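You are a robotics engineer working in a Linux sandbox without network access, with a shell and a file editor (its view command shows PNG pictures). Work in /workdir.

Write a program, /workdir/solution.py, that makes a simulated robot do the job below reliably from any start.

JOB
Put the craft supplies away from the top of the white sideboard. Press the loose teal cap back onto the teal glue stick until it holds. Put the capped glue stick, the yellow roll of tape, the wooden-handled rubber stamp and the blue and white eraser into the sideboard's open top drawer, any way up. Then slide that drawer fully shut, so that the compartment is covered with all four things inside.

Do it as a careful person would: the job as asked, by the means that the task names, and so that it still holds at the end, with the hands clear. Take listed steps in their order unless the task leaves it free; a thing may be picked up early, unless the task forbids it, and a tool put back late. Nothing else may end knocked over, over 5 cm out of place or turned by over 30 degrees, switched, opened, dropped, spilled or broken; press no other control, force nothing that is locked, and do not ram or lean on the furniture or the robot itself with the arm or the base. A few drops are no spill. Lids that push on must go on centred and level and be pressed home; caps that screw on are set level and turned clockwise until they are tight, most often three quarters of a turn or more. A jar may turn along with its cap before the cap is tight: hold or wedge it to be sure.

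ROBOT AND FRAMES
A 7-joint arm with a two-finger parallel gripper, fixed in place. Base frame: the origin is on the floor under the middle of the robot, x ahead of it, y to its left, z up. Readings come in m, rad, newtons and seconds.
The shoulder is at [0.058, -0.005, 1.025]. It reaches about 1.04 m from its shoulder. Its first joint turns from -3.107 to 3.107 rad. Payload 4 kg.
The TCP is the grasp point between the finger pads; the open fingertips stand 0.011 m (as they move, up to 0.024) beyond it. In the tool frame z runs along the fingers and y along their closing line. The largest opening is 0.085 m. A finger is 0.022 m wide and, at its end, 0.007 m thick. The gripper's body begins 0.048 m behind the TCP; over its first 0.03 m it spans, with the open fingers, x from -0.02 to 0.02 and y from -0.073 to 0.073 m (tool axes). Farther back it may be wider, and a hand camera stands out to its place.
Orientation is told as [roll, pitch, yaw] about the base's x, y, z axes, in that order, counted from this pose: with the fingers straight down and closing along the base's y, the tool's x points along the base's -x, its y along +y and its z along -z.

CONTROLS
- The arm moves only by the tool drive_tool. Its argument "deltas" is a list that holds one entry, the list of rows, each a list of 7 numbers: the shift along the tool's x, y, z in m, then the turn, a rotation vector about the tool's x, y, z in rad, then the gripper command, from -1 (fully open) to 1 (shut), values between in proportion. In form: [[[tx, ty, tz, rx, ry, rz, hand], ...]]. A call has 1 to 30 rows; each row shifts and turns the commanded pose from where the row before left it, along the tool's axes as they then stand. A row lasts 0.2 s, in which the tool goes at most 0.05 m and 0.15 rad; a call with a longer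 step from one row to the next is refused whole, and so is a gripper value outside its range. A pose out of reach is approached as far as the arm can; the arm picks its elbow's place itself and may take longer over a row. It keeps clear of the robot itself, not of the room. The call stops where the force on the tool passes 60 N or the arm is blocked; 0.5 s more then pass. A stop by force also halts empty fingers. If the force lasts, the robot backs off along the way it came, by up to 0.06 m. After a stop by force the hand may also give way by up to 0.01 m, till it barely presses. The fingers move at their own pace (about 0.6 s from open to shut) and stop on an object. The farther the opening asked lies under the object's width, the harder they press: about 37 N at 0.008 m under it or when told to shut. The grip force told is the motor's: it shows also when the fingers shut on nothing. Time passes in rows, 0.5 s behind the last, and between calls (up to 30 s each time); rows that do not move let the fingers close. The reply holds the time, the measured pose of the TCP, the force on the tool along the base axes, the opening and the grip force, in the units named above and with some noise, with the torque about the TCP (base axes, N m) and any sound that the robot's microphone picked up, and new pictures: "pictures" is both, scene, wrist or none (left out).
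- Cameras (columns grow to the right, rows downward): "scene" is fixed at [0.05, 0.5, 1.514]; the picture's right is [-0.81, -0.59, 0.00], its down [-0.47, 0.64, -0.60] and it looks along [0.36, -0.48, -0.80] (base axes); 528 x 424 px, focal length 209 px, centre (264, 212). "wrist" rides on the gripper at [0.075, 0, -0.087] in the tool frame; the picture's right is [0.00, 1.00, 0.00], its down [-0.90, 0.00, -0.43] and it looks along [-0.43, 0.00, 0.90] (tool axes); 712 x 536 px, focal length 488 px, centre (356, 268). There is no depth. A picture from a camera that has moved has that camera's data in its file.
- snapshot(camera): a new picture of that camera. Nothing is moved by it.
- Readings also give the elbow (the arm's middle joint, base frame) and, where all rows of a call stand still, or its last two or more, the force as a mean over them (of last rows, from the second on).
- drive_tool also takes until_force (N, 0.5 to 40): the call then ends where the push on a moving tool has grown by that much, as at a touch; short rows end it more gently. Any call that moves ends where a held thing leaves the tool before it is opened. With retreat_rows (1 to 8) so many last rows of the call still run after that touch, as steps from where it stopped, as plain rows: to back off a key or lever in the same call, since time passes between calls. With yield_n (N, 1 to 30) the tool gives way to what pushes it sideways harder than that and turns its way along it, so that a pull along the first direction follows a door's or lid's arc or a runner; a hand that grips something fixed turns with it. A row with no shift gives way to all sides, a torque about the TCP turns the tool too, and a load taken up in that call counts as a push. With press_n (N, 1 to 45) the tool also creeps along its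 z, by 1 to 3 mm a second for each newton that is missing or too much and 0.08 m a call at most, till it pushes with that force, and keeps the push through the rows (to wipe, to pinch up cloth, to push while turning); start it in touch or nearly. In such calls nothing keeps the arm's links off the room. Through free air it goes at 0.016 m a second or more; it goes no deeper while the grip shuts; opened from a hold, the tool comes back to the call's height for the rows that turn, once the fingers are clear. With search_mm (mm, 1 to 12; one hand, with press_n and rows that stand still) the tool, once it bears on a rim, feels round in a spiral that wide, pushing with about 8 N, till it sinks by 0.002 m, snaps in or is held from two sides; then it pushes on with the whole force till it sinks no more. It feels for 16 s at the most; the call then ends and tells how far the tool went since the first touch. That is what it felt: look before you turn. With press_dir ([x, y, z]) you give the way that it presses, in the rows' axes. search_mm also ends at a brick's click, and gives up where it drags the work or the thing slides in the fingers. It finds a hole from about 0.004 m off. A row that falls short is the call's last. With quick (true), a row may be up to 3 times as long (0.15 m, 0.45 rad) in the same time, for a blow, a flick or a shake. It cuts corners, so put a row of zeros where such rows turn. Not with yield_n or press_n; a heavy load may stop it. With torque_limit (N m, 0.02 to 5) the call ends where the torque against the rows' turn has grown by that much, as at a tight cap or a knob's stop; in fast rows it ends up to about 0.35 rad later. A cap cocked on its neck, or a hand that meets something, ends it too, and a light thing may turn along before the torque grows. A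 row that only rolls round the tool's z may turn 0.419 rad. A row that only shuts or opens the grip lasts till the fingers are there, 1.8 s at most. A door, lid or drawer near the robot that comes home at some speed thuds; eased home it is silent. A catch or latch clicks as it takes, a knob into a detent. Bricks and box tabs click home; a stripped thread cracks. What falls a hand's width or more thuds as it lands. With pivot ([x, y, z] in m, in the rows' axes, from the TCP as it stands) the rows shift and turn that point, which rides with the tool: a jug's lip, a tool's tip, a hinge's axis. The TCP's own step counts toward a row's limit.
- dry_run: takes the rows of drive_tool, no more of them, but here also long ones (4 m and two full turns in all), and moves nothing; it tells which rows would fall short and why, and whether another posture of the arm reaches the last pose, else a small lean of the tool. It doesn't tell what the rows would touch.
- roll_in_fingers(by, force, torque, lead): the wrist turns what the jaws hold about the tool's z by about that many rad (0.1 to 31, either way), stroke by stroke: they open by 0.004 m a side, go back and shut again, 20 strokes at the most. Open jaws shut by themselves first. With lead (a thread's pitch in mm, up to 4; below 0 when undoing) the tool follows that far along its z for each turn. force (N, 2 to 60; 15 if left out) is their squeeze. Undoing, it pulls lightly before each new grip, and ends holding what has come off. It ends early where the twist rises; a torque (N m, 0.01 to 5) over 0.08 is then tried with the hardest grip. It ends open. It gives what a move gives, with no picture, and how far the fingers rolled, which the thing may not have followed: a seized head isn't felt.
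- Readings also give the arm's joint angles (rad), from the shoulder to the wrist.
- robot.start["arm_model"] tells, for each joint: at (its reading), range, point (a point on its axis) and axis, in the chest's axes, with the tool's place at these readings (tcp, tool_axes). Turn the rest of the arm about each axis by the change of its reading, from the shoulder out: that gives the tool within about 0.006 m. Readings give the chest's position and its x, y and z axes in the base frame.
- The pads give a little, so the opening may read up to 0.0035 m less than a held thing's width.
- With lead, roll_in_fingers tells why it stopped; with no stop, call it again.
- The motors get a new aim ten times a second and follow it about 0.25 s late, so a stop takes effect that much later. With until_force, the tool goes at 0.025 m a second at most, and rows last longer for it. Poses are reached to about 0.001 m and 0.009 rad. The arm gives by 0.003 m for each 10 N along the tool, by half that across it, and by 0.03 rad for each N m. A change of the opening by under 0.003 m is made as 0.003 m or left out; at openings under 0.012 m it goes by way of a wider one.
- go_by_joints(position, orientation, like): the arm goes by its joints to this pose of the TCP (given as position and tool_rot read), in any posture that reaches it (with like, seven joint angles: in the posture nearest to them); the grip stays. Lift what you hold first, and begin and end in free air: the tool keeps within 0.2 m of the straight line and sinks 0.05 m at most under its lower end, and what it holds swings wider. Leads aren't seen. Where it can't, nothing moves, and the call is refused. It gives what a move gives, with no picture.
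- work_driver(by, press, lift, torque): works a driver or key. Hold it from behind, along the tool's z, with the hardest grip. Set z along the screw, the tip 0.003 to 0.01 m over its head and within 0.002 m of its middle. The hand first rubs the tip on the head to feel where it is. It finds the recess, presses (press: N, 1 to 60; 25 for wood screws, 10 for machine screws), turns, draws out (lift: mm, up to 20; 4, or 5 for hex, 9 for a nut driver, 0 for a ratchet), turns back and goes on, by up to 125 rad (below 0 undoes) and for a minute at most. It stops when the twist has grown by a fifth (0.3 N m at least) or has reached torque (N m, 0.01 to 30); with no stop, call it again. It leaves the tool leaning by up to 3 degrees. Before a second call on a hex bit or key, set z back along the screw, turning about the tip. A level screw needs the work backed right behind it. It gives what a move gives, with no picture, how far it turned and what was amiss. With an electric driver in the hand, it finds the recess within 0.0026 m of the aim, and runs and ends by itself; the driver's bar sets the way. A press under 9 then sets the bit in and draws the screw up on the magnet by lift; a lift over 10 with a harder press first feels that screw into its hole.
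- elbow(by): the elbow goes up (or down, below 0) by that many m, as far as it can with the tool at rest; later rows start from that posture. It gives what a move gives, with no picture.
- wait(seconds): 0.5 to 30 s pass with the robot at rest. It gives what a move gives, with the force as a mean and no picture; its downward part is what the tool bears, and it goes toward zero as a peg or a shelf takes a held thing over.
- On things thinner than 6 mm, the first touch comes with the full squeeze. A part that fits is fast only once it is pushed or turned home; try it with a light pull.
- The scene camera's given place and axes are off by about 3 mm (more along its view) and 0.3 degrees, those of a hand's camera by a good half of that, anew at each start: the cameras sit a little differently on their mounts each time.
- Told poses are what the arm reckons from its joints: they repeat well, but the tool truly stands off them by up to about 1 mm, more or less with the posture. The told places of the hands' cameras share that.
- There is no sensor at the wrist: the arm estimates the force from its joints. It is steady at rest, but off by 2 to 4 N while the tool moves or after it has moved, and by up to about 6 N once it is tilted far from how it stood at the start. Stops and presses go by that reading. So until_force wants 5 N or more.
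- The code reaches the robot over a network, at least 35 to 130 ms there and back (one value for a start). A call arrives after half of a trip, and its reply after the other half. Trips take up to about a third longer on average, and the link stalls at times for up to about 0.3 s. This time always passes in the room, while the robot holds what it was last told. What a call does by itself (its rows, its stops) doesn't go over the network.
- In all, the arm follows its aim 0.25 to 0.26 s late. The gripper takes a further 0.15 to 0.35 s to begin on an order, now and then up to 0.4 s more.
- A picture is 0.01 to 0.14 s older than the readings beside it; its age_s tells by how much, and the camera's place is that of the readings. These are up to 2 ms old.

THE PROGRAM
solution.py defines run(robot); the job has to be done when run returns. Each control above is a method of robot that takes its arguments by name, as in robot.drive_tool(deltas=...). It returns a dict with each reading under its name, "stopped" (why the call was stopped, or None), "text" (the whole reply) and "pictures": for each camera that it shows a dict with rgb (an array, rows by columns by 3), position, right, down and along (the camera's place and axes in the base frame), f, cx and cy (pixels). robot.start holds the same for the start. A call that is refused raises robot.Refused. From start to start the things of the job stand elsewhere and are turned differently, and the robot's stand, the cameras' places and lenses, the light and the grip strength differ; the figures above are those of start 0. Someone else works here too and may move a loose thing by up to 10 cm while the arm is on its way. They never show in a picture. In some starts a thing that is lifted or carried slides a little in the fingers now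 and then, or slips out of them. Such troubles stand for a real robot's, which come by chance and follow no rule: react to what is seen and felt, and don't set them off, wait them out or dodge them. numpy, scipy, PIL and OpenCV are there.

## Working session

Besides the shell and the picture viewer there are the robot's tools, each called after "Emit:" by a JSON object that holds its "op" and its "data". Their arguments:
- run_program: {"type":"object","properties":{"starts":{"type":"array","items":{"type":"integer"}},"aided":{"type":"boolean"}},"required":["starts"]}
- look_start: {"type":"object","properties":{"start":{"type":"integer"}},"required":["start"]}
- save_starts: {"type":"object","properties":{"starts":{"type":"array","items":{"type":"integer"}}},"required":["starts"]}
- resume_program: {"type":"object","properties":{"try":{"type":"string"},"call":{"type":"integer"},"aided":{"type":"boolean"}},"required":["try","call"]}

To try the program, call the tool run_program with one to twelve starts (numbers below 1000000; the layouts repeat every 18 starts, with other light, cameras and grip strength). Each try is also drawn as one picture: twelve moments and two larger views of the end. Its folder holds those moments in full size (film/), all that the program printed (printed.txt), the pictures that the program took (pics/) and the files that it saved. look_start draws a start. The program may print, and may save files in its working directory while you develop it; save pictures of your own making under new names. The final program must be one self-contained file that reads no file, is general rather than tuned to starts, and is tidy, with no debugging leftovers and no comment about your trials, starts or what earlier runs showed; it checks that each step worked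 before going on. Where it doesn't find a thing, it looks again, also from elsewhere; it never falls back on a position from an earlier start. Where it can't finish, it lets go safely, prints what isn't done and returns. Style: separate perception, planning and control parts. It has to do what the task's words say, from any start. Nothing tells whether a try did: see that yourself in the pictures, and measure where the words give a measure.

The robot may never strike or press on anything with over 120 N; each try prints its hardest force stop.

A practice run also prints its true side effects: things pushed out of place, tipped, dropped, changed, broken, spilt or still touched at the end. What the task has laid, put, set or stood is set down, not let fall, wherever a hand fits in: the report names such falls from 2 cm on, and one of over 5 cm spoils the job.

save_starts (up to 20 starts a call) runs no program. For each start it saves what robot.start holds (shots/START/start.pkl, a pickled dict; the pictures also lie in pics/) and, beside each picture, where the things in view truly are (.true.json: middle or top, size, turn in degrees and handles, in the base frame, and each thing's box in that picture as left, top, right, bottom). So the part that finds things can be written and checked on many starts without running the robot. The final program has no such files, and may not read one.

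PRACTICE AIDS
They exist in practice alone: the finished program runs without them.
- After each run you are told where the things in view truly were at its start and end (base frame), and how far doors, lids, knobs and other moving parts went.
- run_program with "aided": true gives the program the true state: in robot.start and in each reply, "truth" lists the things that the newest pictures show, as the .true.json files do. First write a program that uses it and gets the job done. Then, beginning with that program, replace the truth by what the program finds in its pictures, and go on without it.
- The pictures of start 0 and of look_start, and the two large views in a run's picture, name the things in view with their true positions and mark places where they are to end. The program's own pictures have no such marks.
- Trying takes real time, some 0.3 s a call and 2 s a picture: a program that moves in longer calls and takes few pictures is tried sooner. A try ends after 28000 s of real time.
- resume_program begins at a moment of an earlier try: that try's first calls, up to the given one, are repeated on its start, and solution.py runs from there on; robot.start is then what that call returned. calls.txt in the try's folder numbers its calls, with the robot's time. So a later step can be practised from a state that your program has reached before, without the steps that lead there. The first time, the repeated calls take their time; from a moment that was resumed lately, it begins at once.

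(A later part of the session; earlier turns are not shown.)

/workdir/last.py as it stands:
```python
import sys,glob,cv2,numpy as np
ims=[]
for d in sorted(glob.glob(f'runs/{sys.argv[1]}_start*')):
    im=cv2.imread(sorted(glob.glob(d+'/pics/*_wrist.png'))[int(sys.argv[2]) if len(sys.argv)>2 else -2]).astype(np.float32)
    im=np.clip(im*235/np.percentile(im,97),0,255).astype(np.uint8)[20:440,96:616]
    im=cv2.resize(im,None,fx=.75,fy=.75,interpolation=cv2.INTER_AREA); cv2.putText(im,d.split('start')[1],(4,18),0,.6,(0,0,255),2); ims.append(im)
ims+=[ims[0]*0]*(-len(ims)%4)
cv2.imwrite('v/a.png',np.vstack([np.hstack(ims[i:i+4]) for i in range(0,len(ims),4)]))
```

Emit:
{"op": "run_program", "data": {"starts": [120,121,122,123,124,125,126,127,128,129,130,131], "aided": false}}

```text
start 120: the program ran to its end; ended at 240 s after 88 calls; force stops 0; side effects: none; picture: runs/042_start120/film.png
truly, at the start (base frame, m): glue stick middle [0.26, -0.658, 0.842], turned 30.0 degrees; washi tape roll middle [0.465, -0.471, 0.807], turned -179.0 degrees; top sideboard drawer inside top [0.282, -0.537, 0.576], turned -135.0 degrees; rubber stamp middle [0.479, -0.632, 0.839], turned 44.0 degrees; top sideboard drawer middle [0.239, -0.494, 0.628], slid to 0.28 (shut 0.0, open 0.348)
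truly, at the end (base frame, m): top sideboard drawer middle [0.437, -0.692, 0.628], slid to -0.0 (shut 0.0, open 0.348); kitchen scale middle [0.651, -0.524, 0.809], turned -135.0 degrees; sponge middle [0.119, -0.911, 0.816]; measuring jug middle [0.623, -0.793, 0.872], turned -105.0 degrees
truly, parts that move: top sideboard drawer slides from 0 (shut) to 348 (open) mm: 280 at the start, -0 to 280 on the way, -0 at the end; kitchen scale tare button slides from 0 (shut) to 2 (open) mm: -0 at the start, -0 to -0 on the way, -0 at the end; book press crank turns from 0 (shut) to 2520 (open) degrees: 0.1 at the start, 0.1 to 0.1 on the way, 0.1 at the end; Advent journal cover turns from 0 (shut) to 175 (open) degrees: -0 at the start, -0 to -0 on the way, -0 at the end; middle sideboard drawer slides from 0 (shut) to 348 (open) mm: 0 at the start, 0 to 0 on the way, 0 at the end; book press platen slides from 0 (shut) to 56 (open) mm: 0 at the start, 0 to 0 on the way, 0 at the end
All done.

start 121: the program ran to its end; ended at 224 s after 85 calls; force stops 0; side effects: none; picture: runs/042_start121/film.png
truly, at the start (base frame, m): glue stick middle [0.62, 0.428, 0.842], turned -42.0 degrees; washi tape roll middle [0.76, 0.264, 0.807], turned -24.0 degrees; top sideboard drawer inside top [0.502, 0.318, 0.576], turned -45.0 degrees; rubber stamp middle [0.73, 0.373, 0.839], turned 143.0 degrees; eraser middle [0.839, 0.301, 0.806], turned -31.0 degrees; top sideboard drawer middle [0.458, 0.274, 0.628], slid to 0.28 (shut 0.0, open 0.348)
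truly, at the end (base frame, m): top sideboard drawer middle [0.657, 0.472, 0.628], slid to -0.0 (shut 0.0, open 0.348); sponge middle [0.875, 0.154, 0.816]; kitchen scale middle [0.569, 0.56, 0.809], turned -45.0 degrees; measuring jug middle [0.838, 0.531, 0.872], turned -15.0 degrees; art brush middle [0.973, 0.402, 0.924], turned 139.0 degrees; tall glass middle [0.993, 0.401, 0.875], turned 45.0 degrees; art brush middle [0.991, 0.423, 0.926], turned 95.0 degrees; Advent journal cover middle [1.039, 0.287, 0.819], turned to -0.0 degrees (shut 0.0, open 175.0); Advent journal middle [1.038, 0.289, 0.81], turned -45.0 degrees; art brush middle [1.002, 0.42, 0.926], turned 63.0 degrees
truly, parts that move: top sideboard drawer slides from 0 (shut) to 348 (open) mm: 280 at the start, -0 to 280 on the way, -0 at the end; kitchen scale tare button slides from 0 (shut) to 2 (open) mm: -0 at the start, -0 to -0 on the way, -0 at the end; book press crank turns from 0 (shut) to 2520 (open) degrees: 0.1 at the start, 0.1 to 0.1 on the way, 0.1 at the end; book press platen slides from 0 (shut) to 56 (open) mm: 0 at the start, 0 to 0 on the way, 0 at the end; Advent journal cover turns from 0 (shut) to 175 (open) degrees: -0 at the start, -0 to -0 on the way, -0 at the end; middle sideboard drawer slides from 0 (shut) to 348 (open) mm: 0 at the start, 0 to 0 on the way, 0 at the end; right sideboard door turns from 0 (shut) to 108 (open) degrees: 0 at the start, 0 to 0 on the way, 0 at the end
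All done.

start 122: the program ran to its end; ended at 286 s after 101 calls; force stops 0; side effects: none; picture: runs/042_start122/film.png
truly, at the start (base frame, m): glue stick middle [0.695, 0.17, 0.842], turned -30.0 degrees; washi tape roll middle [0.694, 0.237, 0.807], turned 23.0 degrees; top sideboard drawer inside top [0.58, 0.27, 0.576], turned -90.0 degrees; rubber stamp middle [0.83, 0.116, 0.839], turned 83.0 degrees; eraser middle [0.774, -0.009, 0.806], turned 75.0 degrees; top sideboard drawer middle [0.518, 0.27, 0.628], slid to 0.28 (shut 0.0, open 0.348)
truly, at the end (base frame, m): top sideboard drawer middle [0.798, 0.27, 0.628], slid to -0.0 (shut 0.0, open 0.348); kitchen scale tare button middle [0.712, 0.357, 0.819], slid to -0.0 (shut 0.0, open 0.002); kitchen scale middle [0.798, 0.412, 0.809], turned -90.0 degrees; measuring jug middle [0.968, 0.201, 0.872], turned -60.0 degrees; sponge middle [0.728, -0.11, 0.816]
truly, parts that move: top sideboard drawer slides from 0 (shut) to 348 (open) mm: 280 at the start, -0 to 280 on the way, -0 at the end; kitchen scale tare button slides from 0 (shut) to 2 (open) mm: -0 at the start, -0 to -0 on the way, -0 at the end; book press crank turns from 0 (shut) to 2520 (open) degrees: 0.1 at the start, 0.1 to 0.1 on the way, 0.1 at the end; book press platen slides from 0 (shut) to 56 (open) mm: 0 at the start, 0 to 0 on the way, 0 at the end; Advent journal cover turns from 0 (shut) to 175 (open) degrees: -0 at the start, -0 to -0 on the way, -0 at the end; middle sideboard drawer slides from 0 (shut) to 348 (open) mm: 0 at the start, 0 to 0 on the way, 0 at the end; left sideboard door turns from 0 (shut) to 108 (open) degrees: 0 at the start, 0 to 0 on the way, 0 at the end
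Trying again: the eraser slipped out of the fingers.
All done.

start 123: the program ran to its end; ended at 250 s after 88 calls; force stops 0; side effects: none; picture: runs/042_start123/film.png
truly, at the start (base frame, m): glue stick middle [0.271, -0.683, 0.842], turned -91.0 degrees; washi tape roll middle [0.334, -0.608, 0.807], turned 70.0 degrees; top sideboard drawer inside top [0.32, -0.53, 0.576], turned -180.0 degrees; rubber stamp middle [0.151, -0.741, 0.839], turned -55.0 degrees; top sideboard drawer middle [0.32, -0.468, 0.628], slid to 0.28 (shut 0.0, open 0.348)
truly, at the end (base frame, m): top sideboard drawer middle [0.32, -0.748, 0.628], slid to -0.0 (shut 0.0, open 0.348); kitchen scale tare button middle [0.413, -0.662, 0.819], slid to -0.0 (shut 0.0, open 0.002); kitchen scale middle [0.468, -0.748, 0.809], turned -180.0 degrees; sponge middle [-0.06, -0.678, 0.816]
truly, parts that move: top sideboard drawer slides from 0 (shut) to 348 (open) mm: 280 at the start, -0 to 280 on the way, -0 at the end; kitchen scale tare button slides from 0 (shut) to 2 (open) mm: -0 at the start, -0 to -0 on the way, -0 at the end; book press crank turns from 0 (shut) to 2520 (open) degrees: 0.1 at the start, 0.1 to 0.1 on the way, 0.1 at the end; book press platen slides from 0 (shut) to 56 (open) mm: 0 at the start, 0 to 0 on the way, 0 at the end; Advent journal cover turns from 0 (shut) to 175 (open) degrees: -0 at the start, -0 to -0 on the way, -0 at the end; left sideboard door turns from 0 (shut) to 108 (open) degrees: 0 at the start, 0 to 0 on the way, 0 at the end
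All done.

start 124: the program ran to its end; ended at 279 s after 108 calls; force stops 0; side effects: none; picture: runs/042_start124/film.png
truly, at the start (base frame, m): glue stick middle [0.807, 0.119, 0.842], turned 118.0 degrees; washi tape roll middle [0.784, 0.202, 0.807], turned -48.0 degrees; top sideboard drawer inside top [0.58, 0.07, 0.576], turned -90.0 degrees; rubber stamp middle [0.672, 0.019, 0.839], turned 180.0 degrees; eraser middle [0.808, -0.076, 0.806], turned -132.0 degrees; top sideboard drawer middle [0.518, 0.07, 0.628], slid to 0.28 (shut 0.0, open 0.348)
truly, at the end (base frame, m): top sideboard drawer middle [0.798, 0.07, 0.628], slid to -0.0 (shut 0.0, open 0.348); kitchen scale tare button middle [0.768, 0.285, 0.819], slid to -0.0 (shut 0.0, open 0.002); kitchen scale middle [0.854, 0.34, 0.809], turned -90.0 degrees
truly, parts that move: top sideboard drawer slides from 0 (shut) to 348 (open) mm: 280 at the start, -0 to 280 on the way, -0 at the end; kitchen scale tare button slides from 0 (shut) to 2 (open) mm: -0 at the start, -0 to -0 on the way, -0 at the end; Advent journal cover turns from 0 (shut) to 175 (open) degrees: -0 at the start, -0 to -0 on the way, -0 at the end; middle sideboard drawer slides from 0 (shut) to 348 (open) mm: 0 at the start, 0 to 0 on the way, 0 at the end; book press crank turns from 0 (shut) to 2520 (open) degrees: 0.1 at the start, 0.1 to 0.1 on the way, 0.1 at the end
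Trying again: the tape has been moved.
All done.

start 125: the program ran to its end; ended at 282 s after 103 calls; force stops 0; side effects: none; picture: runs/042_start125/film.png
truly, at the start (base frame, m): glue stick middle [0.203, -0.696, 0.842], turned -122.0 degrees; washi tape roll middle [0.279, -0.775, 0.807], turned -92.0 degrees; top sideboard drawer inside top [0.27, -0.58, 0.576], turned 180.0 degrees; rubber stamp middle [0.099, -0.679, 0.839], turned 92.0 degrees; top sideboard drawer middle [0.27, -0.518, 0.628], slid to 0.28 (shut 0.0, open 0.348)
truly, at the end (base frame, m): top sideboard drawer middle [0.27, -0.798, 0.628], slid to -0.0 (shut 0.0, open 0.348); kitchen scale tare button middle [0.377, -0.712, 0.819], slid to -0.0 (shut 0.0, open 0.002); kitchen scale middle [0.432, -0.798, 0.809], turned 180.0 degrees; measuring jug middle [0.221, -0.968, 0.872], turned -150.0 degrees
truly, parts that move: top sideboard drawer slides from 0 (shut) to 348 (open) mm: 280 at the start, -0 to 280 on the way, -0 at the end; kitchen scale tare button slides from 0 (shut) to 2 (open) mm: -0 at the start, -0 to -0 on the way, -0 at the end; book press crank turns from 0 (shut) to 2520 (open) degrees: 0.1 at the start, 0.1 to 0.1 on the way, 0.1 at the end; book press platen slides from 0 (shut) to 56 (open) mm: 0 at the start, 0 to 0 on the way, 0 at the end; Advent journal cover turns from 0 (shut) to 175 (open) degrees: -0 at the start, -0 to -0 on the way, -0 at the end; left sideboard door turns from 0 (shut) to 108 (open) degrees: 0 at the start, 0 to 0 on the way, 0 at the end
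All done.

start 126: the program ran to its end; ended at 244 s after 86 calls; force stops 0; side effects: none; picture: runs/042_start126/film.png
truly, at the start (base frame, m): glue stick middle [0.823, 0.212, 0.842], turned 88.0 degrees; washi tape roll middle [0.767, 0.284, 0.807], turned -105.0 degrees; top sideboard drawer inside top [0.58, 0.27, 0.576], turned -90.0 degrees; rubber stamp middle [0.798, 0.094, 0.839], turned 67.0 degrees; eraser middle [0.921, -0.029, 0.806], turned 137.0 degrees; top sideboard drawer middle [0.518, 0.27, 0.628], slid to 0.28 (shut 0.0, open 0.348); sponge middle [0.728, -0.11, 0.816]
truly, at the end (base frame, m): top sideboard drawer middle [0.798, 0.27, 0.628], slid to -0.0 (shut 0.0, open 0.348); kitchen scale tare button middle [0.712, 0.442, 0.819], slid to -0.0 (shut 0.0, open 0.002); kitchen scale middle [0.798, 0.497, 0.809], turned -90.0 degrees; measuring jug middle [0.968, 0.287, 0.872], turned -60.0 degrees; sponge middle [0.728, -0.11, 0.816]
truly, parts that move: top sideboard drawer slides from 0 (shut) to 348 (open) mm: 280 at the start, -0 to 280 on the way, -0 at the end; kitchen scale tare button slides from 0 (shut) to 2 (open) mm: -0 at the start, -0 to -0 on the way, -0 at the end; water mister trigger turns from 0 (shut) to 20 (open) degrees: -0 at the start, -0 to -0 on the way, -0 at the end; book press crank turns from 0 (shut) to 2520 (open) degrees: 0.1 at the start, 0.1 to 0.1 on the way, 0.1 at the end; Advent journal cover turns from 0 (shut) to 175 (open) degrees: -0 at the start, -0 to -0 on the way, -0 at the end; middle sideboard drawer slides from 0 (shut) to 348 (open) mm: 0 at the start, 0 to 0 on the way, 0 at the end; left sideboard door turns from 0 (shut) to 108 (open) degrees: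 0 at the start, 0 to 0 on the way, 0 at the end
All done.

start 127: the program ran to its end; ended at 249 s after 87 calls; force stops 0; side effects: none; picture: runs/042_start127/film.png
truly, at the start (base frame, m): glue stick middle [0.349, 0.629, 0.842], turned -129.0 degrees; washi tape roll middle [0.436, 0.687, 0.807], turned -28.0 degrees; top sideboard drawer inside top [0.219, 0.601, 0.576], turned -45.0 degrees; rubber stamp middle [0.475, 0.604, 0.839], turned -125.0 degrees; eraser middle [0.599, 0.667, 0.806], turned -18.0 degrees; top sideboard drawer middle [0.176, 0.557, 0.628], slid to 0.28 (shut 0.0, open 0.348)
truly, at the end (base frame, m): top sideboard drawer middle [0.374, 0.755, 0.628], slid to -0.0 (shut 0.0, open 0.348); sponge middle [0.593, 0.437, 0.816]; kitchen scale middle [0.253, 0.876, 0.809], turned -45.0 degrees; measuring jug middle [0.521, 0.848, 0.872], turned -15.0 degrees; tall glass middle [0.677, 0.718, 0.875], turned 45.0 degrees; art brush middle [0.675, 0.739, 0.926], turned 95.0 degrees
truly, parts that move: top sideboard drawer slides from 0 (shut) to 348 (open) mm: 280 at the start, -0 to 280 on the way, -0 at the end; kitchen scale tare button slides from 0 (shut) to 2 (open) mm: -0 at the start, -0 to -0 on the way, -0 at the end; Advent journal cover turns from 0 (shut) to 175 (open) degrees: -0 at the start, -0 to -0 on the way, -0 at the end; middle sideboard drawer slides from 0 (shut) to 348 (open) mm: 0 at the start, 0 to 0 on the way, 0 at the end; left sideboard door turns from 0 (shut) to 108 (open) degrees: 0 at the start, 0 to 0 on the way, 0 at the end
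All done.

start 128: the program ran to its end; ended at 224 s after 85 calls; force stops 0; side effects: none; picture: runs/042_start128/film.png
truly, at the start (base frame, m): glue stick middle [0.686, 0.237, 0.842], turned -101.0 degrees; washi tape roll middle [0.897, 0.041, 0.807], turned -6.0 degrees; top sideboard drawer inside top [0.58, 0.27, 0.576], turned -90.0 degrees; rubber stamp middle [0.81, -0.151, 0.839], turned 100.0 degrees; eraser middle [0.722, 0.092, 0.806], turned 46.0 degrees; top sideboard drawer middle [0.518, 0.27, 0.628], slid to 0.28 (shut 0.0, open 0.348)
truly, at the end (base frame, m): top sideboard drawer middle [0.798, 0.27, 0.628], slid to -0.0 (shut 0.0, open 0.348); kitchen scale tare button middle [0.712, 0.392, 0.819], slid to -0.0 (shut 0.0, open 0.002); kitchen scale middle [0.798, 0.447, 0.809], turned -90.0 degrees; measuring jug middle [0.968, 0.237, 0.872], turned -60.0 degrees; sponge middle [0.728, -0.11, 0.816]
truly, parts that move: top sideboard drawer slides from 0 (shut) to 348 (open) mm: 280 at the start, -0 to 280 on the way, -0 at the end; kitchen scale tare button slides from 0 (shut) to 2 (open) mm: -0 at the start, -0 to -0 on the way, -0 at the end; book press crank turns from 0 (shut) to 2520 (open) degrees: 0.1 at the start, 0.1 to 0.1 on the way, 0.1 at the end; water mister trigger turns from 0 (shut) to 20 (open) degrees: -0 at the start, -0 to -0 on the way, -0 at the end; book press platen slides from 0 (shut) to 56 (open) mm: 0 at the start, 0 to 0 on the way, 0 at the end; Advent journal cover turns from 0 (shut) to 175 (open) degrees: -0 at the start, -0 to -0 on the way, -0 at the end; middle sideboard drawer slides from 0 (shut) to 348 (open) mm: 0 at the start, 0 to 0 on the way, 0 at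 the end; left sideboard door turns from 0 (shut) to 108 (open) degrees: 0 at the start, 0 to 0 on the way, 0 at the end
All done.

start 129: the program ran to its end; ended at 245 s after 88 calls; force stops 0; side effects: none; picture: runs/042_start129/film.png
truly, at the start (base frame, m): glue stick middle [0.63, 0.351, 0.842], turned -23.0 degrees; washi tape roll middle [0.77, 0.376, 0.807], turned -82.0 degrees; top sideboard drawer inside top [0.53, 0.42, 0.576], turned -90.0 degrees; rubber stamp middle [0.694, 0.161, 0.839], turned -135.0 degrees; eraser middle [0.893, 0.21, 0.806], turned 80.0 degrees; top sideboard drawer middle [0.468, 0.42, 0.628], slid to 0.28 (shut 0.0, open 0.348); glue stick cap middle [0.709, 0.4, 0.812], turned 0.0 degrees; sponge middle [0.678, 0.04, 0.816]
truly, at the end (base frame, m): top sideboard drawer middle [0.748, 0.42, 0.628], slid to -0.0 (shut 0.0, open 0.348); kitchen scale middle [0.777, 0.69, 0.809], turned -90.0 degrees; sponge middle [0.678, 0.04, 0.816]; measuring jug middle [0.946, 0.48, 0.872], turned -60.0 degrees; art brush middle [0.951, 0.293, 0.924], turned 94.0 degrees
truly, parts that move: top sideboard drawer slides from 0 (shut) to 348 (open) mm: 280 at the start, -0 to 280 on the way, -0 at the end; kitchen scale tare button slides from 0 (shut) to 2 (open) mm: -0 at the start, -0 to -0 on the way, -0 at the end; Advent journal cover turns from 0 (shut) to 175 (open) degrees: -0 at the start, -0 to -0 on the way, -0 at the end; water mister trigger turns from 0 (shut) to 20 (open) degrees: -0 at the start, -0 to -0 on the way, -0 at the end; middle sideboard drawer slides from 0 (shut) to 348 (open) mm: 0 at the start, 0 to 0 on the way, 0 at the end
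All done.

start 130: the program ran to its end; ended at 227 s after 85 calls; force stops 0; side effects: none; picture: runs/042_start130/film.png
truly, at the start (base frame, m): glue stick middle [0.769, -0.139, 0.842], turned -13.0 degrees; washi tape roll middle [0.676, -0.243, 0.807], turned 78.0 degrees; top sideboard drawer inside top [0.601, -0.148, 0.576], turned -135.0 degrees; rubber stamp middle [0.583, -0.355, 0.839], turned -110.0 degrees; eraser middle [0.611, -0.536, 0.806], turned 173.0 degrees; top sideboard drawer middle [0.557, -0.105, 0.628], slid to 0.28 (shut 0.0, open 0.348); sponge middle [0.437, -0.522, 0.816]
truly, at the end (base frame, m): top sideboard drawer middle [0.756, -0.303, 0.628], slid to -0.0 (shut 0.0, open 0.348); kitchen scale middle [0.976, -0.141, 0.809], turned -135.0 degrees; sponge middle [0.437, -0.522, 0.816]; measuring jug middle [0.948, -0.41, 0.872], turned -105.0 degrees
truly, parts that move: top sideboard drawer slides from 0 (shut) to 348 (open) mm: 280 at the start, -0 to 280 on the way, -0 at the end; kitchen scale tare button slides from 0 (shut) to 2 (open) mm: -0 at the start, -0 to -0 on the way, -0 at the end; Advent journal cover turns from 0 (shut) to 175 (open) degrees: -0 at the start, -0 to -0 on the way, -0 at the end
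All done.

start 131: the program ran to its end; ended at 214 s after 85 calls; force stops 0; side effects: none; picture: runs/042_start131/film.png
truly, at the start (base frame, m): glue stick middle [0.382, 0.624, 0.842], turned 138.0 degrees; washi tape roll middle [0.434, 0.604, 0.807], turned -31.0 degrees; top sideboard drawer inside top [0.219, 0.53, 0.576], turned -45.0 degrees; rubber stamp middle [0.477, 0.472, 0.839], turned -92.0 degrees; eraser middle [0.436, 0.682, 0.806], turned -56.0 degrees; top sideboard drawer middle [0.176, 0.487, 0.628], slid to 0.28 (shut 0.0, open 0.348); glue stick cap middle [0.39, 0.572, 0.812], turned 45.0 degrees; sponge middle [0.593, 0.366, 0.816]
truly, at the end (base frame, m): top sideboard drawer middle [0.374, 0.685, 0.628], slid to -0.0 (shut 0.0, open 0.348); kitchen scale tare button middle [0.211, 0.725, 0.819], slid to -0.0 (shut 0.0, open 0.002); kitchen scale middle [0.233, 0.825, 0.809], turned -45.0 degrees; measuring jug middle [0.501, 0.797, 0.872], turned -15.0 degrees; sponge middle [0.593, 0.366, 0.816]; art brush middle [0.637, 0.667, 0.924], turned 139.0 degrees
truly, parts that move: top sideboard drawer slides from 0 (shut) to 348 (open) mm: 280 at the start, -0 to 280 on the way, -0 at the end; kitchen scale tare button slides from 0 (shut) to 2 (open) mm: -0 at the start, -0 to -0 on the way, -0 at the end; Advent journal cover turns from 0 (shut) to 175 (open) degrees: -0 at the start, -0 to -0 on the way, -0 at the end; middle sideboard drawer slides from 0 (shut) to 348 (open) mm: 0 at the start, 0 to 0 on the way, 0 at the end; left sideboard door turns from 0 (shut) to 108 (open) degrees: 0 at the start, 0 to 0 on the way, 0 at the end
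All done.
```

```bash
cd /workdir && python last.py 042
```

```text
(no output)
```

View /workdir/v/a.png

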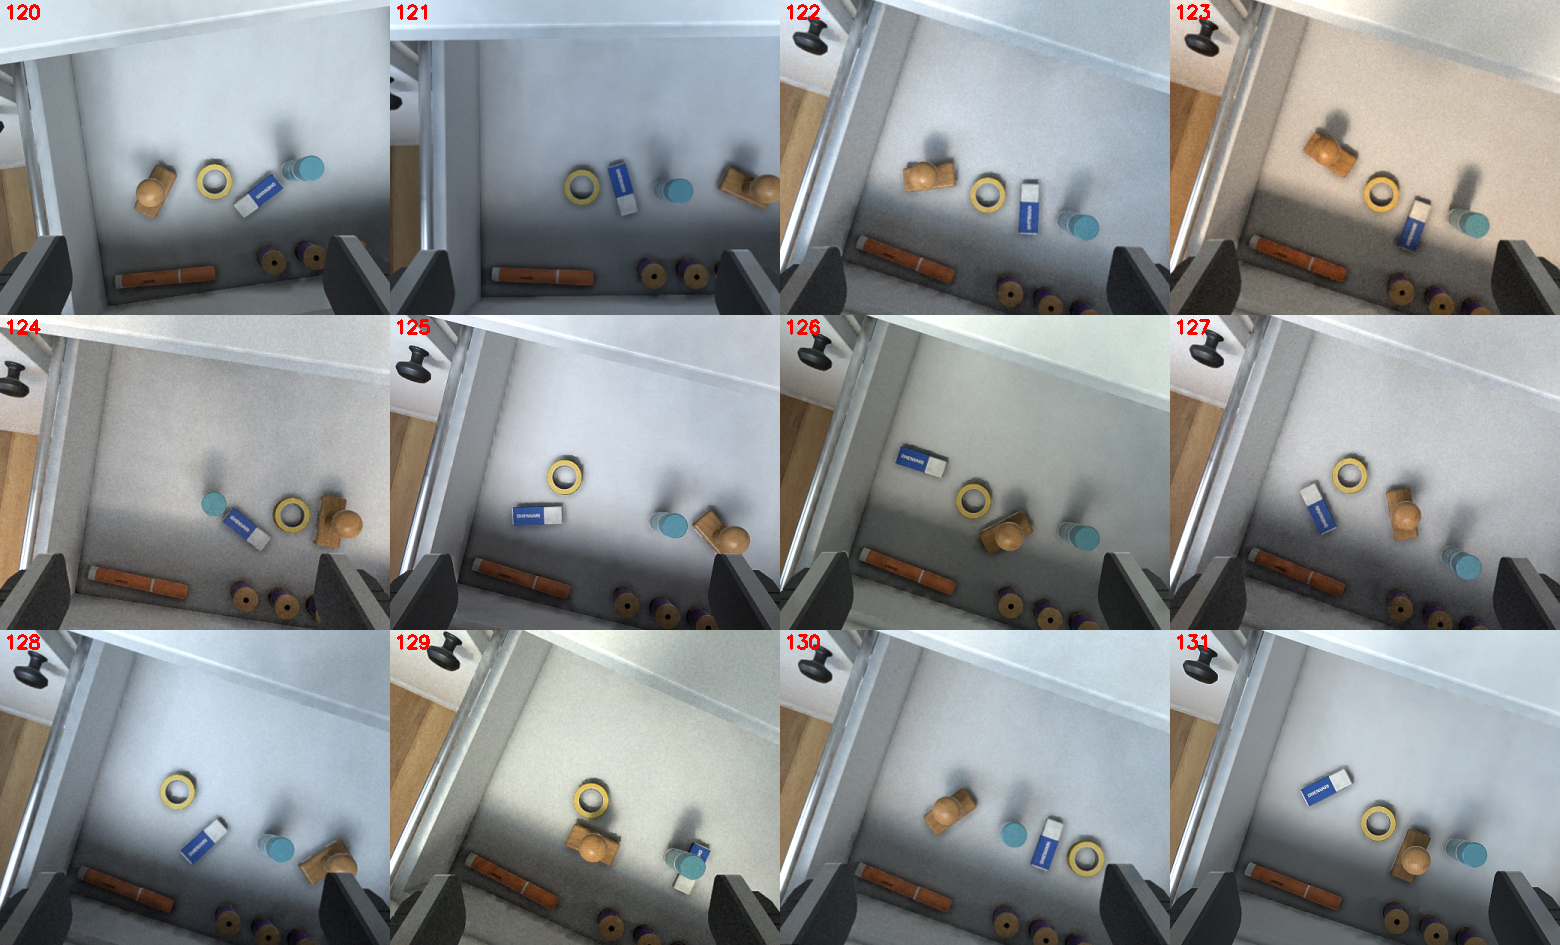

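Emit:
{"op": "run_program", "data": {"starts": [132,133,134,135,136,137,5003,5004,5005,5009,5010,5017], "aided": false}}

```text
start 132: the program ran to its end; ended at 270 s after 100 calls; force stops 0; side effects: none; picture: runs/043_start132/film.png
truly, at the start (base frame, m): glue stick middle [0.401, 0.614, 0.842], turned 151.0 degrees; washi tape roll middle [0.41, 0.694, 0.807], turned -119.0 degrees; top sideboard drawer inside top [0.219, 0.53, 0.576], turned -45.0 degrees; rubber stamp middle [0.581, 0.494, 0.839], turned -38.0 degrees; eraser middle [0.689, 0.29, 0.806], turned 13.0 degrees; top sideboard drawer middle [0.176, 0.487, 0.628], slid to 0.28 (shut 0.0, open 0.348); sponge middle [0.593, 0.366, 0.816]
truly, at the end (base frame, m): top sideboard drawer middle [0.374, 0.685, 0.628], slid to -0.0 (shut 0.0, open 0.348); kitchen scale tare button middle [0.254, 0.682, 0.819], slid to -0.0 (shut 0.0, open 0.002); kitchen scale middle [0.276, 0.782, 0.809], turned -45.0 degrees; measuring jug middle [0.545, 0.754, 0.872], turned -15.0 degrees; sponge middle [0.593, 0.366, 0.816]
truly, parts that move: top sideboard drawer slides from 0 (shut) to 348 (open) mm: 280 at the start, -0 to 280 on the way, -0 at the end; kitchen scale tare button slides from 0 (shut) to 2 (open) mm: -0 at the start, -0 to -0 on the way, -0 at the end; water mister trigger turns from 0 (shut) to 20 (open) degrees: -0 at the start, -0 to -0 on the way, -0 at the end; Advent journal cover turns from 0 (shut) to 175 (open) degrees: -0 at the start, -0 to -0 on the way, -0 at the end
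Trying again: the tape slipped out of the fingers.
All done.

start 133: the program ran to its end; ended at 226 s after 85 calls; force stops 0; side effects: none; picture: runs/043_start133/film.png
truly, at the start (base frame, m): glue stick middle [0.443, 0.526, 0.842], turned 44.0 degrees; washi tape roll middle [0.53, 0.638, 0.807], turned 44.0 degrees; top sideboard drawer inside top [0.431, 0.388, 0.576], turned -45.0 degrees; rubber stamp middle [0.841, 0.319, 0.839], turned 99.0 degrees; eraser middle [0.563, 0.373, 0.806], turned 60.0 degrees; top sideboard drawer middle [0.388, 0.345, 0.628], slid to 0.28 (shut 0.0, open 0.348); glue stick cap middle [0.593, 0.522, 0.812], turned 45.0 degrees; sponge middle [0.805, 0.225, 0.816]
truly, at the end (base frame, m): top sideboard drawer middle [0.586, 0.543, 0.628], slid to -0.0 (shut 0.0, open 0.348); kitchen scale tare button middle [0.415, 0.676, 0.819], slid to -0.0 (shut 0.0, open 0.002); kitchen scale middle [0.436, 0.776, 0.809], turned -45.0 degrees
truly, parts that move: top sideboard drawer slides from 0 (shut) to 348 (open) mm: 280 at the start, -0 to 280 on the way, -0 at the end; kitchen scale tare button slides from 0 (shut) to 2 (open) mm: -0 at the start, -0 to -0 on the way, -0 at the end; Advent journal cover turns from 0 (shut) to 175 (open) degrees: -0 at the start, -0 to -0 on the way, -0 at the end; middle sideboard drawer slides from 0 (shut) to 348 (open) mm: 0 at the start, 0 to 0 on the way, 0 at the end
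All done.

start 134: the program ran to its end; ended at 238 s after 86 calls; force stops 0; side effects: none; picture: runs/043_start134/film.png
truly, at the start (base frame, m): glue stick middle [0.708, 0.09, 0.842], turned -98.0 degrees; washi tape roll middle [0.838, 0.114, 0.807], turned 87.0 degrees; top sideboard drawer inside top [0.58, 0.07, 0.576], turned -90.0 degrees; rubber stamp middle [0.903, -0.07, 0.839], turned 84.0 degrees; eraser middle [0.742, -0.1, 0.806], turned 109.0 degrees; top sideboard drawer middle [0.518, 0.07, 0.628], slid to 0.28 (shut 0.0, open 0.348); sponge middle [0.728, -0.31, 0.816]
truly, at the end (base frame, m): top sideboard drawer middle [0.798, 0.07, 0.628], slid to -0.0 (shut 0.0, open 0.348); kitchen scale tare button middle [0.712, 0.369, 0.819], slid to -0.0 (shut 0.0, open 0.002); kitchen scale middle [0.798, 0.424, 0.809], turned -90.0 degrees; measuring jug middle [0.968, 0.214, 0.872], turned -60.0 degrees
truly, parts that move: top sideboard drawer slides from 0 (shut) to 348 (open) mm: 280 at the start, -0 to 280 on the way, -0 at the end; kitchen scale tare button slides from 0 (shut) to 2 (open) mm: -0 at the start, -0 to -0 on the way, -0 at the end; Advent journal cover turns from 0 (shut) to 175 (open) degrees: -0 at the start, -0 to -0 on the way, -0 at the end; water mister trigger turns from 0 (shut) to 20 (open) degrees: -0 at the start, -0 to -0 on the way, -0 at the end; middle sideboard drawer slides from 0 (shut) to 348 (open) mm: 0 at the start, 0 to 0 on the way, 0 at the end
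All done.

start 135: the program ran to its end; ended at 248 s after 98 calls; force stops 0; side effects: none; picture: runs/043_start135/film.png
truly, at the start (base frame, m): glue stick middle [0.706, 0.202, 0.842], turned 42.0 degrees; washi tape roll middle [0.764, 0.2, 0.807], turned 17.0 degrees; top sideboard drawer inside top [0.58, 0.17, 0.576], turned -90.0 degrees; rubber stamp middle [0.792, 0.043, 0.839], turned 97.0 degrees; eraser middle [0.878, -0.087, 0.806], turned -151.0 degrees; top sideboard drawer middle [0.518, 0.17, 0.628], slid to 0.28 (shut 0.0, open 0.348)
truly, at the end (base frame, m): top sideboard drawer middle [0.798, 0.17, 0.628], slid to -0.0 (shut 0.0, open 0.348); kitchen scale tare button middle [0.666, 0.385, 0.819], slid to -0.0 (shut 0.0, open 0.002); kitchen scale middle [0.752, 0.44, 0.809], turned -90.0 degrees; measuring jug middle [0.921, 0.23, 0.872], turned -60.0 degrees; water mister middle [0.962, 0.44, 0.912], turned -90.0 degrees; tall glass middle [0.94, 0.028, 0.875], turned 0.0 degrees; water mister trigger middle [0.962, 0.471, 0.98], turned to -0.0 degrees (shut 0.0, open 20.0)
truly, parts that move: top sideboard drawer slides from 0 (shut) to 348 (open) mm: 280 at the start, -0 to 280 on the way, -0 at the end; kitchen scale tare button slides from 0 (shut) to 2 (open) mm: -0 at the start, -0 to -0 on the way, -0 at the end; water mister trigger turns from 0 (shut) to 20 (open) degrees: -0 at the start, -0 to -0 on the way, -0 at the end; book press crank turns from 0 (shut) to 2520 (open) degrees: 0.1 at the start, 0.1 to 0.1 on the way, 0.1 at the end; Advent journal cover turns from 0 (shut) to 175 (open) degrees: -0 at the start, -0 to -0 on the way, -0 at the end; middle sideboard drawer slides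 from 0 (shut) to 348 (open) mm: 0 at the start, 0 to 0 on the way, 0 at the end; right sideboard door turns from 0 (shut) to 108 (open) degrees: 0 at the start, 0 to 0 on the way, 0 at the end
Trying again: the tape has been moved.
All done.

start 136: the program ran to its end; ended at 239 s after 97 calls; force stops 0; side effects: none; picture: runs/043_start136/film.png
truly, at the start (base frame, m): glue stick middle [0.071, 0.83, 0.842], turned -101.0 degrees; washi tape roll middle [0.067, 0.664, 0.807], turned 62.0 degrees; top sideboard drawer inside top [0.13, 0.58, 0.576], turned 0.0 degrees; rubber stamp middle [0.284, 0.756, 0.839], turned 107.0 degrees; eraser middle [0.243, 0.679, 0.806], turned -40.0 degrees; top sideboard drawer middle [0.13, 0.518, 0.628], slid to 0.28 (shut 0.0, open 0.348)
truly, at the end (base frame, m): top sideboard drawer middle [0.13, 0.798, 0.628], slid to -0.0 (shut 0.0, open 0.348); sponge middle [0.51, 0.728, 0.816]; tall glass middle [0.211, 0.986, 0.875], turned 90.0 degrees
truly, parts that move: top sideboard drawer slides from 0 (shut) to 348 (open) mm: 280 at the start, -0 to 280 on the way, -0 at the end; kitchen scale tare button slides from 0 (shut) to 2 (open) mm: -0 at the start, -0 to -0 on the way, -0 at the end; Advent journal cover turns from 0 (shut) to 175 (open) degrees: -0 at the start, -0 to -0 on the way, -0 at the end; middle sideboard drawer slides from 0 (shut) to 348 (open) mm: 0 at the start, 0 to 0 on the way, 0 at the end
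Trying again: the tape has been moved.
All done.

start 137: the program ran to its end; ended at 230 s after 84 calls; force stops 0; side effects: none; picture: runs/043_start137/film.png
truly, at the start (base frame, m): glue stick middle [0.822, 0.006, 0.842], turned -35.0 degrees; washi tape roll middle [0.737, -0.074, 0.807], turned 36.0 degrees; top sideboard drawer inside top [0.58, -0.18, 0.576], turned -90.0 degrees; rubber stamp middle [0.67, -0.364, 0.839], turned 8.0 degrees; eraser middle [0.721, -0.211, 0.806], turned -64.0 degrees; top sideboard drawer middle [0.518, -0.18, 0.628], slid to 0.28 (shut 0.0, open 0.348); kitchen scale tare button middle [0.712, 0.101, 0.819], slid to -0.0 (shut 0.0, open 0.002)
truly, at the end (base frame, m): top sideboard drawer middle [0.798, -0.18, 0.628], slid to -0.0 (shut 0.0, open 0.348); sponge middle [0.728, -0.56, 0.816]; art brush middle [0.972, -0.241, 0.924], turned 94.0 degrees; tall glass middle [0.986, -0.256, 0.875], turned 0.0 degrees; art brush middle [1.0, -0.239, 0.926], turned 50.0 degrees; art brush middle [1.006, -0.25, 0.926], turned 18.0 degrees
truly, parts that move: top sideboard drawer slides from 0 (shut) to 348 (open) mm: 280 at the start, -0 to 280 on the way, -0 at the end; kitchen scale tare button slides from 0 (shut) to 2 (open) mm: -0 at the start, -0 to -0 on the way, -0 at the end; Advent journal cover turns from 0 (shut) to 175 (open) degrees: -0 at the start, -0 to -0 on the way, -0 at the end; book press platen slides from 0 (shut) to 56 (open) mm: 0 at the start, 0 to 0 on the way, 0 at the end; book press crank turns from 0 (shut) to 2520 (open) degrees: 0.1 at the start, 0.1 to 0.1 on the way, 0.1 at the end; middle sideboard drawer slides from 0 (shut) to 348 (open) mm: 0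 at the start, 0 to 0 on the way, 0 at the end
All done.

start 5003: the program ran to its end; ended at 281 s after 102 calls; force stops 0; side effects: none; picture: runs/043_start5003/film.png
truly, at the start (base frame, m): glue stick middle [0.203, -0.696, 0.842], turned -122.0 degrees; washi tape roll middle [0.279, -0.775, 0.807], turned -92.0 degrees; top sideboard drawer inside top [0.27, -0.58, 0.576], turned 180.0 degrees; rubber stamp middle [0.099, -0.679, 0.839], turned 92.0 degrees; top sideboard drawer middle [0.27, -0.518, 0.628], slid to 0.28 (shut 0.0, open 0.348)
truly, at the end (base frame, m): top sideboard drawer middle [0.27, -0.798, 0.628], slid to -0.0 (shut 0.0, open 0.348); kitchen scale tare button middle [0.377, -0.712, 0.819], slid to -0.0 (shut 0.0, open 0.002); kitchen scale middle [0.432, -0.798, 0.809], turned 180.0 degrees; measuring jug middle [0.221, -0.968, 0.872], turned -150.0 degrees
truly, parts that move: top sideboard drawer slides from 0 (shut) to 348 (open) mm: 280 at the start, -0 to 280 on the way, -0 at the end; kitchen scale tare button slides from 0 (shut) to 2 (open) mm: -0 at the start, -0 to -0 on the way, -0 at the end; book press crank turns from 0 (shut) to 2520 (open) degrees: 0.1 at the start, 0.1 to 0.1 on the way, 0.1 at the end; book press platen slides from 0 (shut) to 56 (open) mm: 0 at the start, 0 to 0 on the way, 0 at the end; Advent journal cover turns from 0 (shut) to 175 (open) degrees: -0 at the start, -0 to -0 on the way, -0 at the end; left sideboard door turns from 0 (shut) to 108 (open) degrees: 0 at the start, 0 to 0 on the way, 0 at the end
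All done.

start 5004: the program ran to its end; ended at 306 s after 104 calls; force stops 0; side effects: none; picture: runs/043_start5004/film.png
truly, at the start (base frame, m): glue stick middle [0.823, 0.212, 0.842], turned 88.0 degrees; washi tape roll middle [0.767, 0.284, 0.807], turned -105.0 degrees; top sideboard drawer inside top [0.58, 0.27, 0.576], turned -90.0 degrees; rubber stamp middle [0.798, 0.094, 0.839], turned 67.0 degrees; eraser middle [0.921, -0.029, 0.806], turned 137.0 degrees; top sideboard drawer middle [0.518, 0.27, 0.628], slid to 0.28 (shut 0.0, open 0.348)
truly, at the end (base frame, m): top sideboard drawer middle [0.798, 0.27, 0.628], slid to -0.0 (shut 0.0, open 0.348); kitchen scale middle [0.798, 0.497, 0.809], turned -90.0 degrees; measuring jug middle [0.968, 0.287, 0.872], turned -60.0 degrees; sponge middle [0.728, -0.11, 0.816]; art brush middle [0.972, 0.101, 0.924], turned 94.0 degrees
truly, parts that move: top sideboard drawer slides from 0 (shut) to 348 (open) mm: 280 at the start, -0 to 280 on the way, -0 at the end; kitchen scale tare button slides from 0 (shut) to 2 (open) mm: -0 at the start, -0 to -0 on the way, -0 at the end; water mister trigger turns from 0 (shut) to 20 (open) degrees: -0 at the start, -0 to -0 on the way, -0 at the end; Advent journal cover turns from 0 (shut) to 175 (open) degrees: -0 at the start, -0 to -0 on the way, -0 at the end; middle sideboard drawer slides from 0 (shut) to 348 (open) mm: 0 at the start, 0 to 0 on the way, 0 at the end; left sideboard door turns from 0 (shut) to 108 (open) degrees: 0 at the start, 0 to 0 on the way, 0 at the end
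Trying again: the stamp slipped out of the fingers.
All done.

start 5005: the program ran to its end; ended at 250 s after 87 calls; force stops 0; side effects: none; picture: runs/043_start5005/film.png
truly, at the start (base frame, m): glue stick middle [0.349, 0.629, 0.842], turned -129.0 degrees; washi tape roll middle [0.436, 0.687, 0.807], turned -28.0 degrees; top sideboard drawer inside top [0.219, 0.601, 0.576], turned -45.0 degrees; rubber stamp middle [0.475, 0.604, 0.839], turned -125.0 degrees; eraser middle [0.599, 0.667, 0.806], turned -18.0 degrees; top sideboard drawer middle [0.176, 0.557, 0.628], slid to 0.28 (shut 0.0, open 0.348)
truly, at the end (base frame, m): top sideboard drawer middle [0.374, 0.755, 0.628], slid to -0.0 (shut 0.0, open 0.348); sponge middle [0.593, 0.437, 0.816]; kitchen scale middle [0.253, 0.876, 0.809], turned -45.0 degrees; measuring jug middle [0.521, 0.848, 0.872], turned -15.0 degrees; tall glass middle [0.677, 0.718, 0.875], turned 45.0 degrees
truly, parts that move: top sideboard drawer slides from 0 (shut) to 348 (open) mm: 280 at the start, -0 to 280 on the way, -0 at the end; kitchen scale tare button slides from 0 (shut) to 2 (open) mm: -0 at the start, -0 to -0 on the way, -0 at the end; book press crank turns from 0 (shut) to 2520 (open) degrees: 0.1 at the start, 0.1 to 0.1 on the way, 0.1 at the end; Advent journal cover turns from 0 (shut) to 175 (open) degrees: -0 at the start, -0 to -0 on the way, -0 at the end; middle sideboard drawer slides from 0 (shut) to 348 (open) mm: 0 at the start, 0 to 0 on the way, 0 at the end; left sideboard door turns from 0 (shut) to 108 (open) degrees: 0 at the start, 0 to 0 on the way, 0 at the end
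All done.

start 5009: the program ran to its end; ended at 220 s after 85 calls; force stops 0; side effects: none; picture: runs/043_start5009/film.png
truly, at the start (base frame, m): glue stick middle [0.382, 0.624, 0.842], turned 138.0 degrees; washi tape roll middle [0.434, 0.604, 0.807], turned -31.0 degrees; rubber stamp middle [0.477, 0.472, 0.839], turned -92.0 degrees; eraser middle [0.436, 0.682, 0.806], turned -56.0 degrees; top sideboard drawer middle [0.176, 0.487, 0.628], slid to 0.28 (shut 0.0, open 0.348); sponge middle [0.593, 0.366, 0.816]
truly, at the end (base frame, m): top sideboard drawer middle [0.374, 0.685, 0.628], slid to -0.0 (shut 0.0, open 0.348); kitchen scale tare button middle [0.211, 0.725, 0.819], slid to -0.0 (shut 0.0, open 0.002); kitchen scale middle [0.233, 0.825, 0.809], turned -45.0 degrees; measuring jug middle [0.501, 0.797, 0.872], turned -15.0 degrees; sponge middle [0.593, 0.366, 0.816]
truly, parts that move: top sideboard drawer slides from 0 (shut) to 348 (open) mm: 280 at the start, -0 to 280 on the way, -0 at the end; kitchen scale tare button slides from 0 (shut) to 2 (open) mm: -0 at the start, -0 to -0 on the way, -0 at the end; book press crank turns from 0 (shut) to 2520 (open) degrees: 0.1 at the start, 0.1 to 0.1 on the way, 0.1 at the end; Advent journal cover turns from 0 (shut) to 175 (open) degrees: -0 at the start, -0 to -0 on the way, -0 at the end; middle sideboard drawer slides from 0 (shut) to 348 (open) mm: 0 at the start, 0 to 0 on the way, 0 at the end; left sideboard door turns from 0 (shut) to 108 (open) degrees: 0 at the start, 0 to 0 on the way, 0 at the end
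All done.

start 5010: the program ran to its end; ended at 259 s after 89 calls; force stops 0; side effects: none; picture: runs/043_start5010/film.png
truly, at the start (base frame, m): glue stick middle [0.401, 0.614, 0.842], turned 151.0 degrees; washi tape roll middle [0.41, 0.694, 0.807], turned -119.0 degrees; top sideboard drawer inside top [0.219, 0.53, 0.576], turned -45.0 degrees; rubber stamp middle [0.581, 0.494, 0.839], turned -38.0 degrees; eraser middle [0.689, 0.29, 0.806], turned 13.0 degrees; top sideboard drawer middle [0.176, 0.487, 0.628], slid to 0.28 (shut 0.0, open 0.348); glue stick cap middle [0.433, 0.529, 0.812], turned 45.0 degrees
truly, at the end (base frame, m): top sideboard drawer middle [0.374, 0.685, 0.628], slid to -0.0 (shut 0.0, open 0.348); kitchen scale tare button middle [0.254, 0.682, 0.819], slid to -0.0 (shut 0.0, open 0.002); kitchen scale middle [0.276, 0.782, 0.809], turned -45.0 degrees; measuring jug middle [0.545, 0.754, 0.872], turned -15.0 degrees; sponge middle [0.593, 0.366, 0.816]
truly, parts that move: top sideboard drawer slides from 0 (shut) to 348 (open) mm: 280 at the start, -0 to 280 on the way, -0 at the end; kitchen scale tare button slides from 0 (shut) to 2 (open) mm: -0 at the start, -0 to -0 on the way, -0 at the end; book press platen slides from 0 (shut) to 56 (open) mm: 0 at the start, 0 to 0 on the way, 0 at the end; Advent journal cover turns from 0 (shut) to 175 (open) degrees: -0 at the start, -0 to -0 on the way, -0 at the end; middle sideboard drawer slides from 0 (shut) to 348 (open) mm: 0 at the start, 0 to 0 on the way, 0 at the end; right sideboard door turns from 0 (shut) to 108 (open) degrees: 0 at the start, 0 to 0 on the way, 0 at the end
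All done.

start 5017: the program ran to its end; ended at 312 s after 109 calls; force stops 0; side effects: none; picture: runs/043_start5017/film.png
truly, at the start (base frame, m): glue stick middle [0.62, 0.428, 0.842], turned -42.0 degrees; washi tape roll middle [0.76, 0.264, 0.807], turned -24.0 degrees; top sideboard drawer inside top [0.502, 0.318, 0.576], turned -45.0 degrees; rubber stamp middle [0.73, 0.373, 0.839], turned 143.0 degrees; eraser middle [0.839, 0.301, 0.806], turned -31.0 degrees; top sideboard drawer middle [0.458, 0.274, 0.628], slid to 0.28 (shut 0.0, open 0.348); kitchen scale tare button middle [0.547, 0.46, 0.819], slid to -0.0 (shut 0.0, open 0.002)
truly, at the end (base frame, m): top sideboard drawer middle [0.657, 0.472, 0.628], slid to -0.0 (shut 0.0, open 0.348); sponge middle [0.875, 0.154, 0.816]; kitchen scale middle [0.569, 0.56, 0.809], turned -45.0 degrees; measuring jug middle [0.838, 0.531, 0.872], turned -15.0 degrees; tall glass middle [0.993, 0.401, 0.875], turned 45.0 degrees; Advent journal cover middle [1.039, 0.287, 0.819], turned to -0.0 degrees (shut 0.0, open 175.0); Advent journal middle [1.038, 0.289, 0.81], turned -45.0 degrees
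truly, parts that move: top sideboard drawer slides from 0 (shut) to 348 (open) mm: 280 at the start, -0 to 280 on the way, -0 at the end; kitchen scale tare button slides from 0 (shut) to 2 (open) mm: -0 at the start, -0 to -0 on the way, -0 at the end; book press crank turns from 0 (shut) to 2520 (open) degrees: 0.1 at the start, 0.1 to 0.1 on the way, 0.1 at the end; book press platen slides from 0 (shut) to 56 (open) mm: 0 at the start, 0 to 0 on the way, 0 at the end; Advent journal cover turns from 0 (shut) to 175 (open) degrees: -0 at the start, -0 to -0 on the way, -0 at the end; middle sideboard drawer slides from 0 (shut) to 348 (open) mm: 0 at the start, 0 to 0 on the way, 0 at the end; right sideboard door turns from 0 (shut) to 108 (open) degrees: 0 at the start, 0 to 0 on the way, 0 at the end; left sideboard door turns from 0 (shut) to 108 (open) degrees: 0 at the start, 0 to 0 on the way, 0 at the end
Trying again: the stick's neck could not be measured.
All done.
```

```bash
cd /workdir && python last.py 043 && cp v/a.png v/b.png && python - <<'EOF'
import glob,cv2,numpy as np
f=sorted(glob.glob('/workdir/runs/043_start5017/pics/*_wrist.png')); print([x[-13:-10] for x in f])
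ims=[]
for x in f[5:21]:
    im=cv2.imread(x).astype(np.float32); im=np.clip(im*235/np.percentile(im,97),0,255).astype(np.uint8)
    im=cv2.resize(im,None,fx=.5,fy=.5,interpolation=cv2.INTER_AREA); cv2.putText(im,x[-13:-10],(4,18),0,.6,(0,0,255),2); ims.append(im)
cv2.imwrite('/workdir/v/a.png',np.vstack([np.hstack(ims[i:i+4]) for i in range(0,16,4)]))
EOF
```

```text
['000', '003', '004', '006', '007', '011', '016', '020', '022', '023', '024', '026', '027', '028', '030', '031', '042', '047', '051', '052', '075', '080', '092', '097', '109', '114', '126', '127']
```

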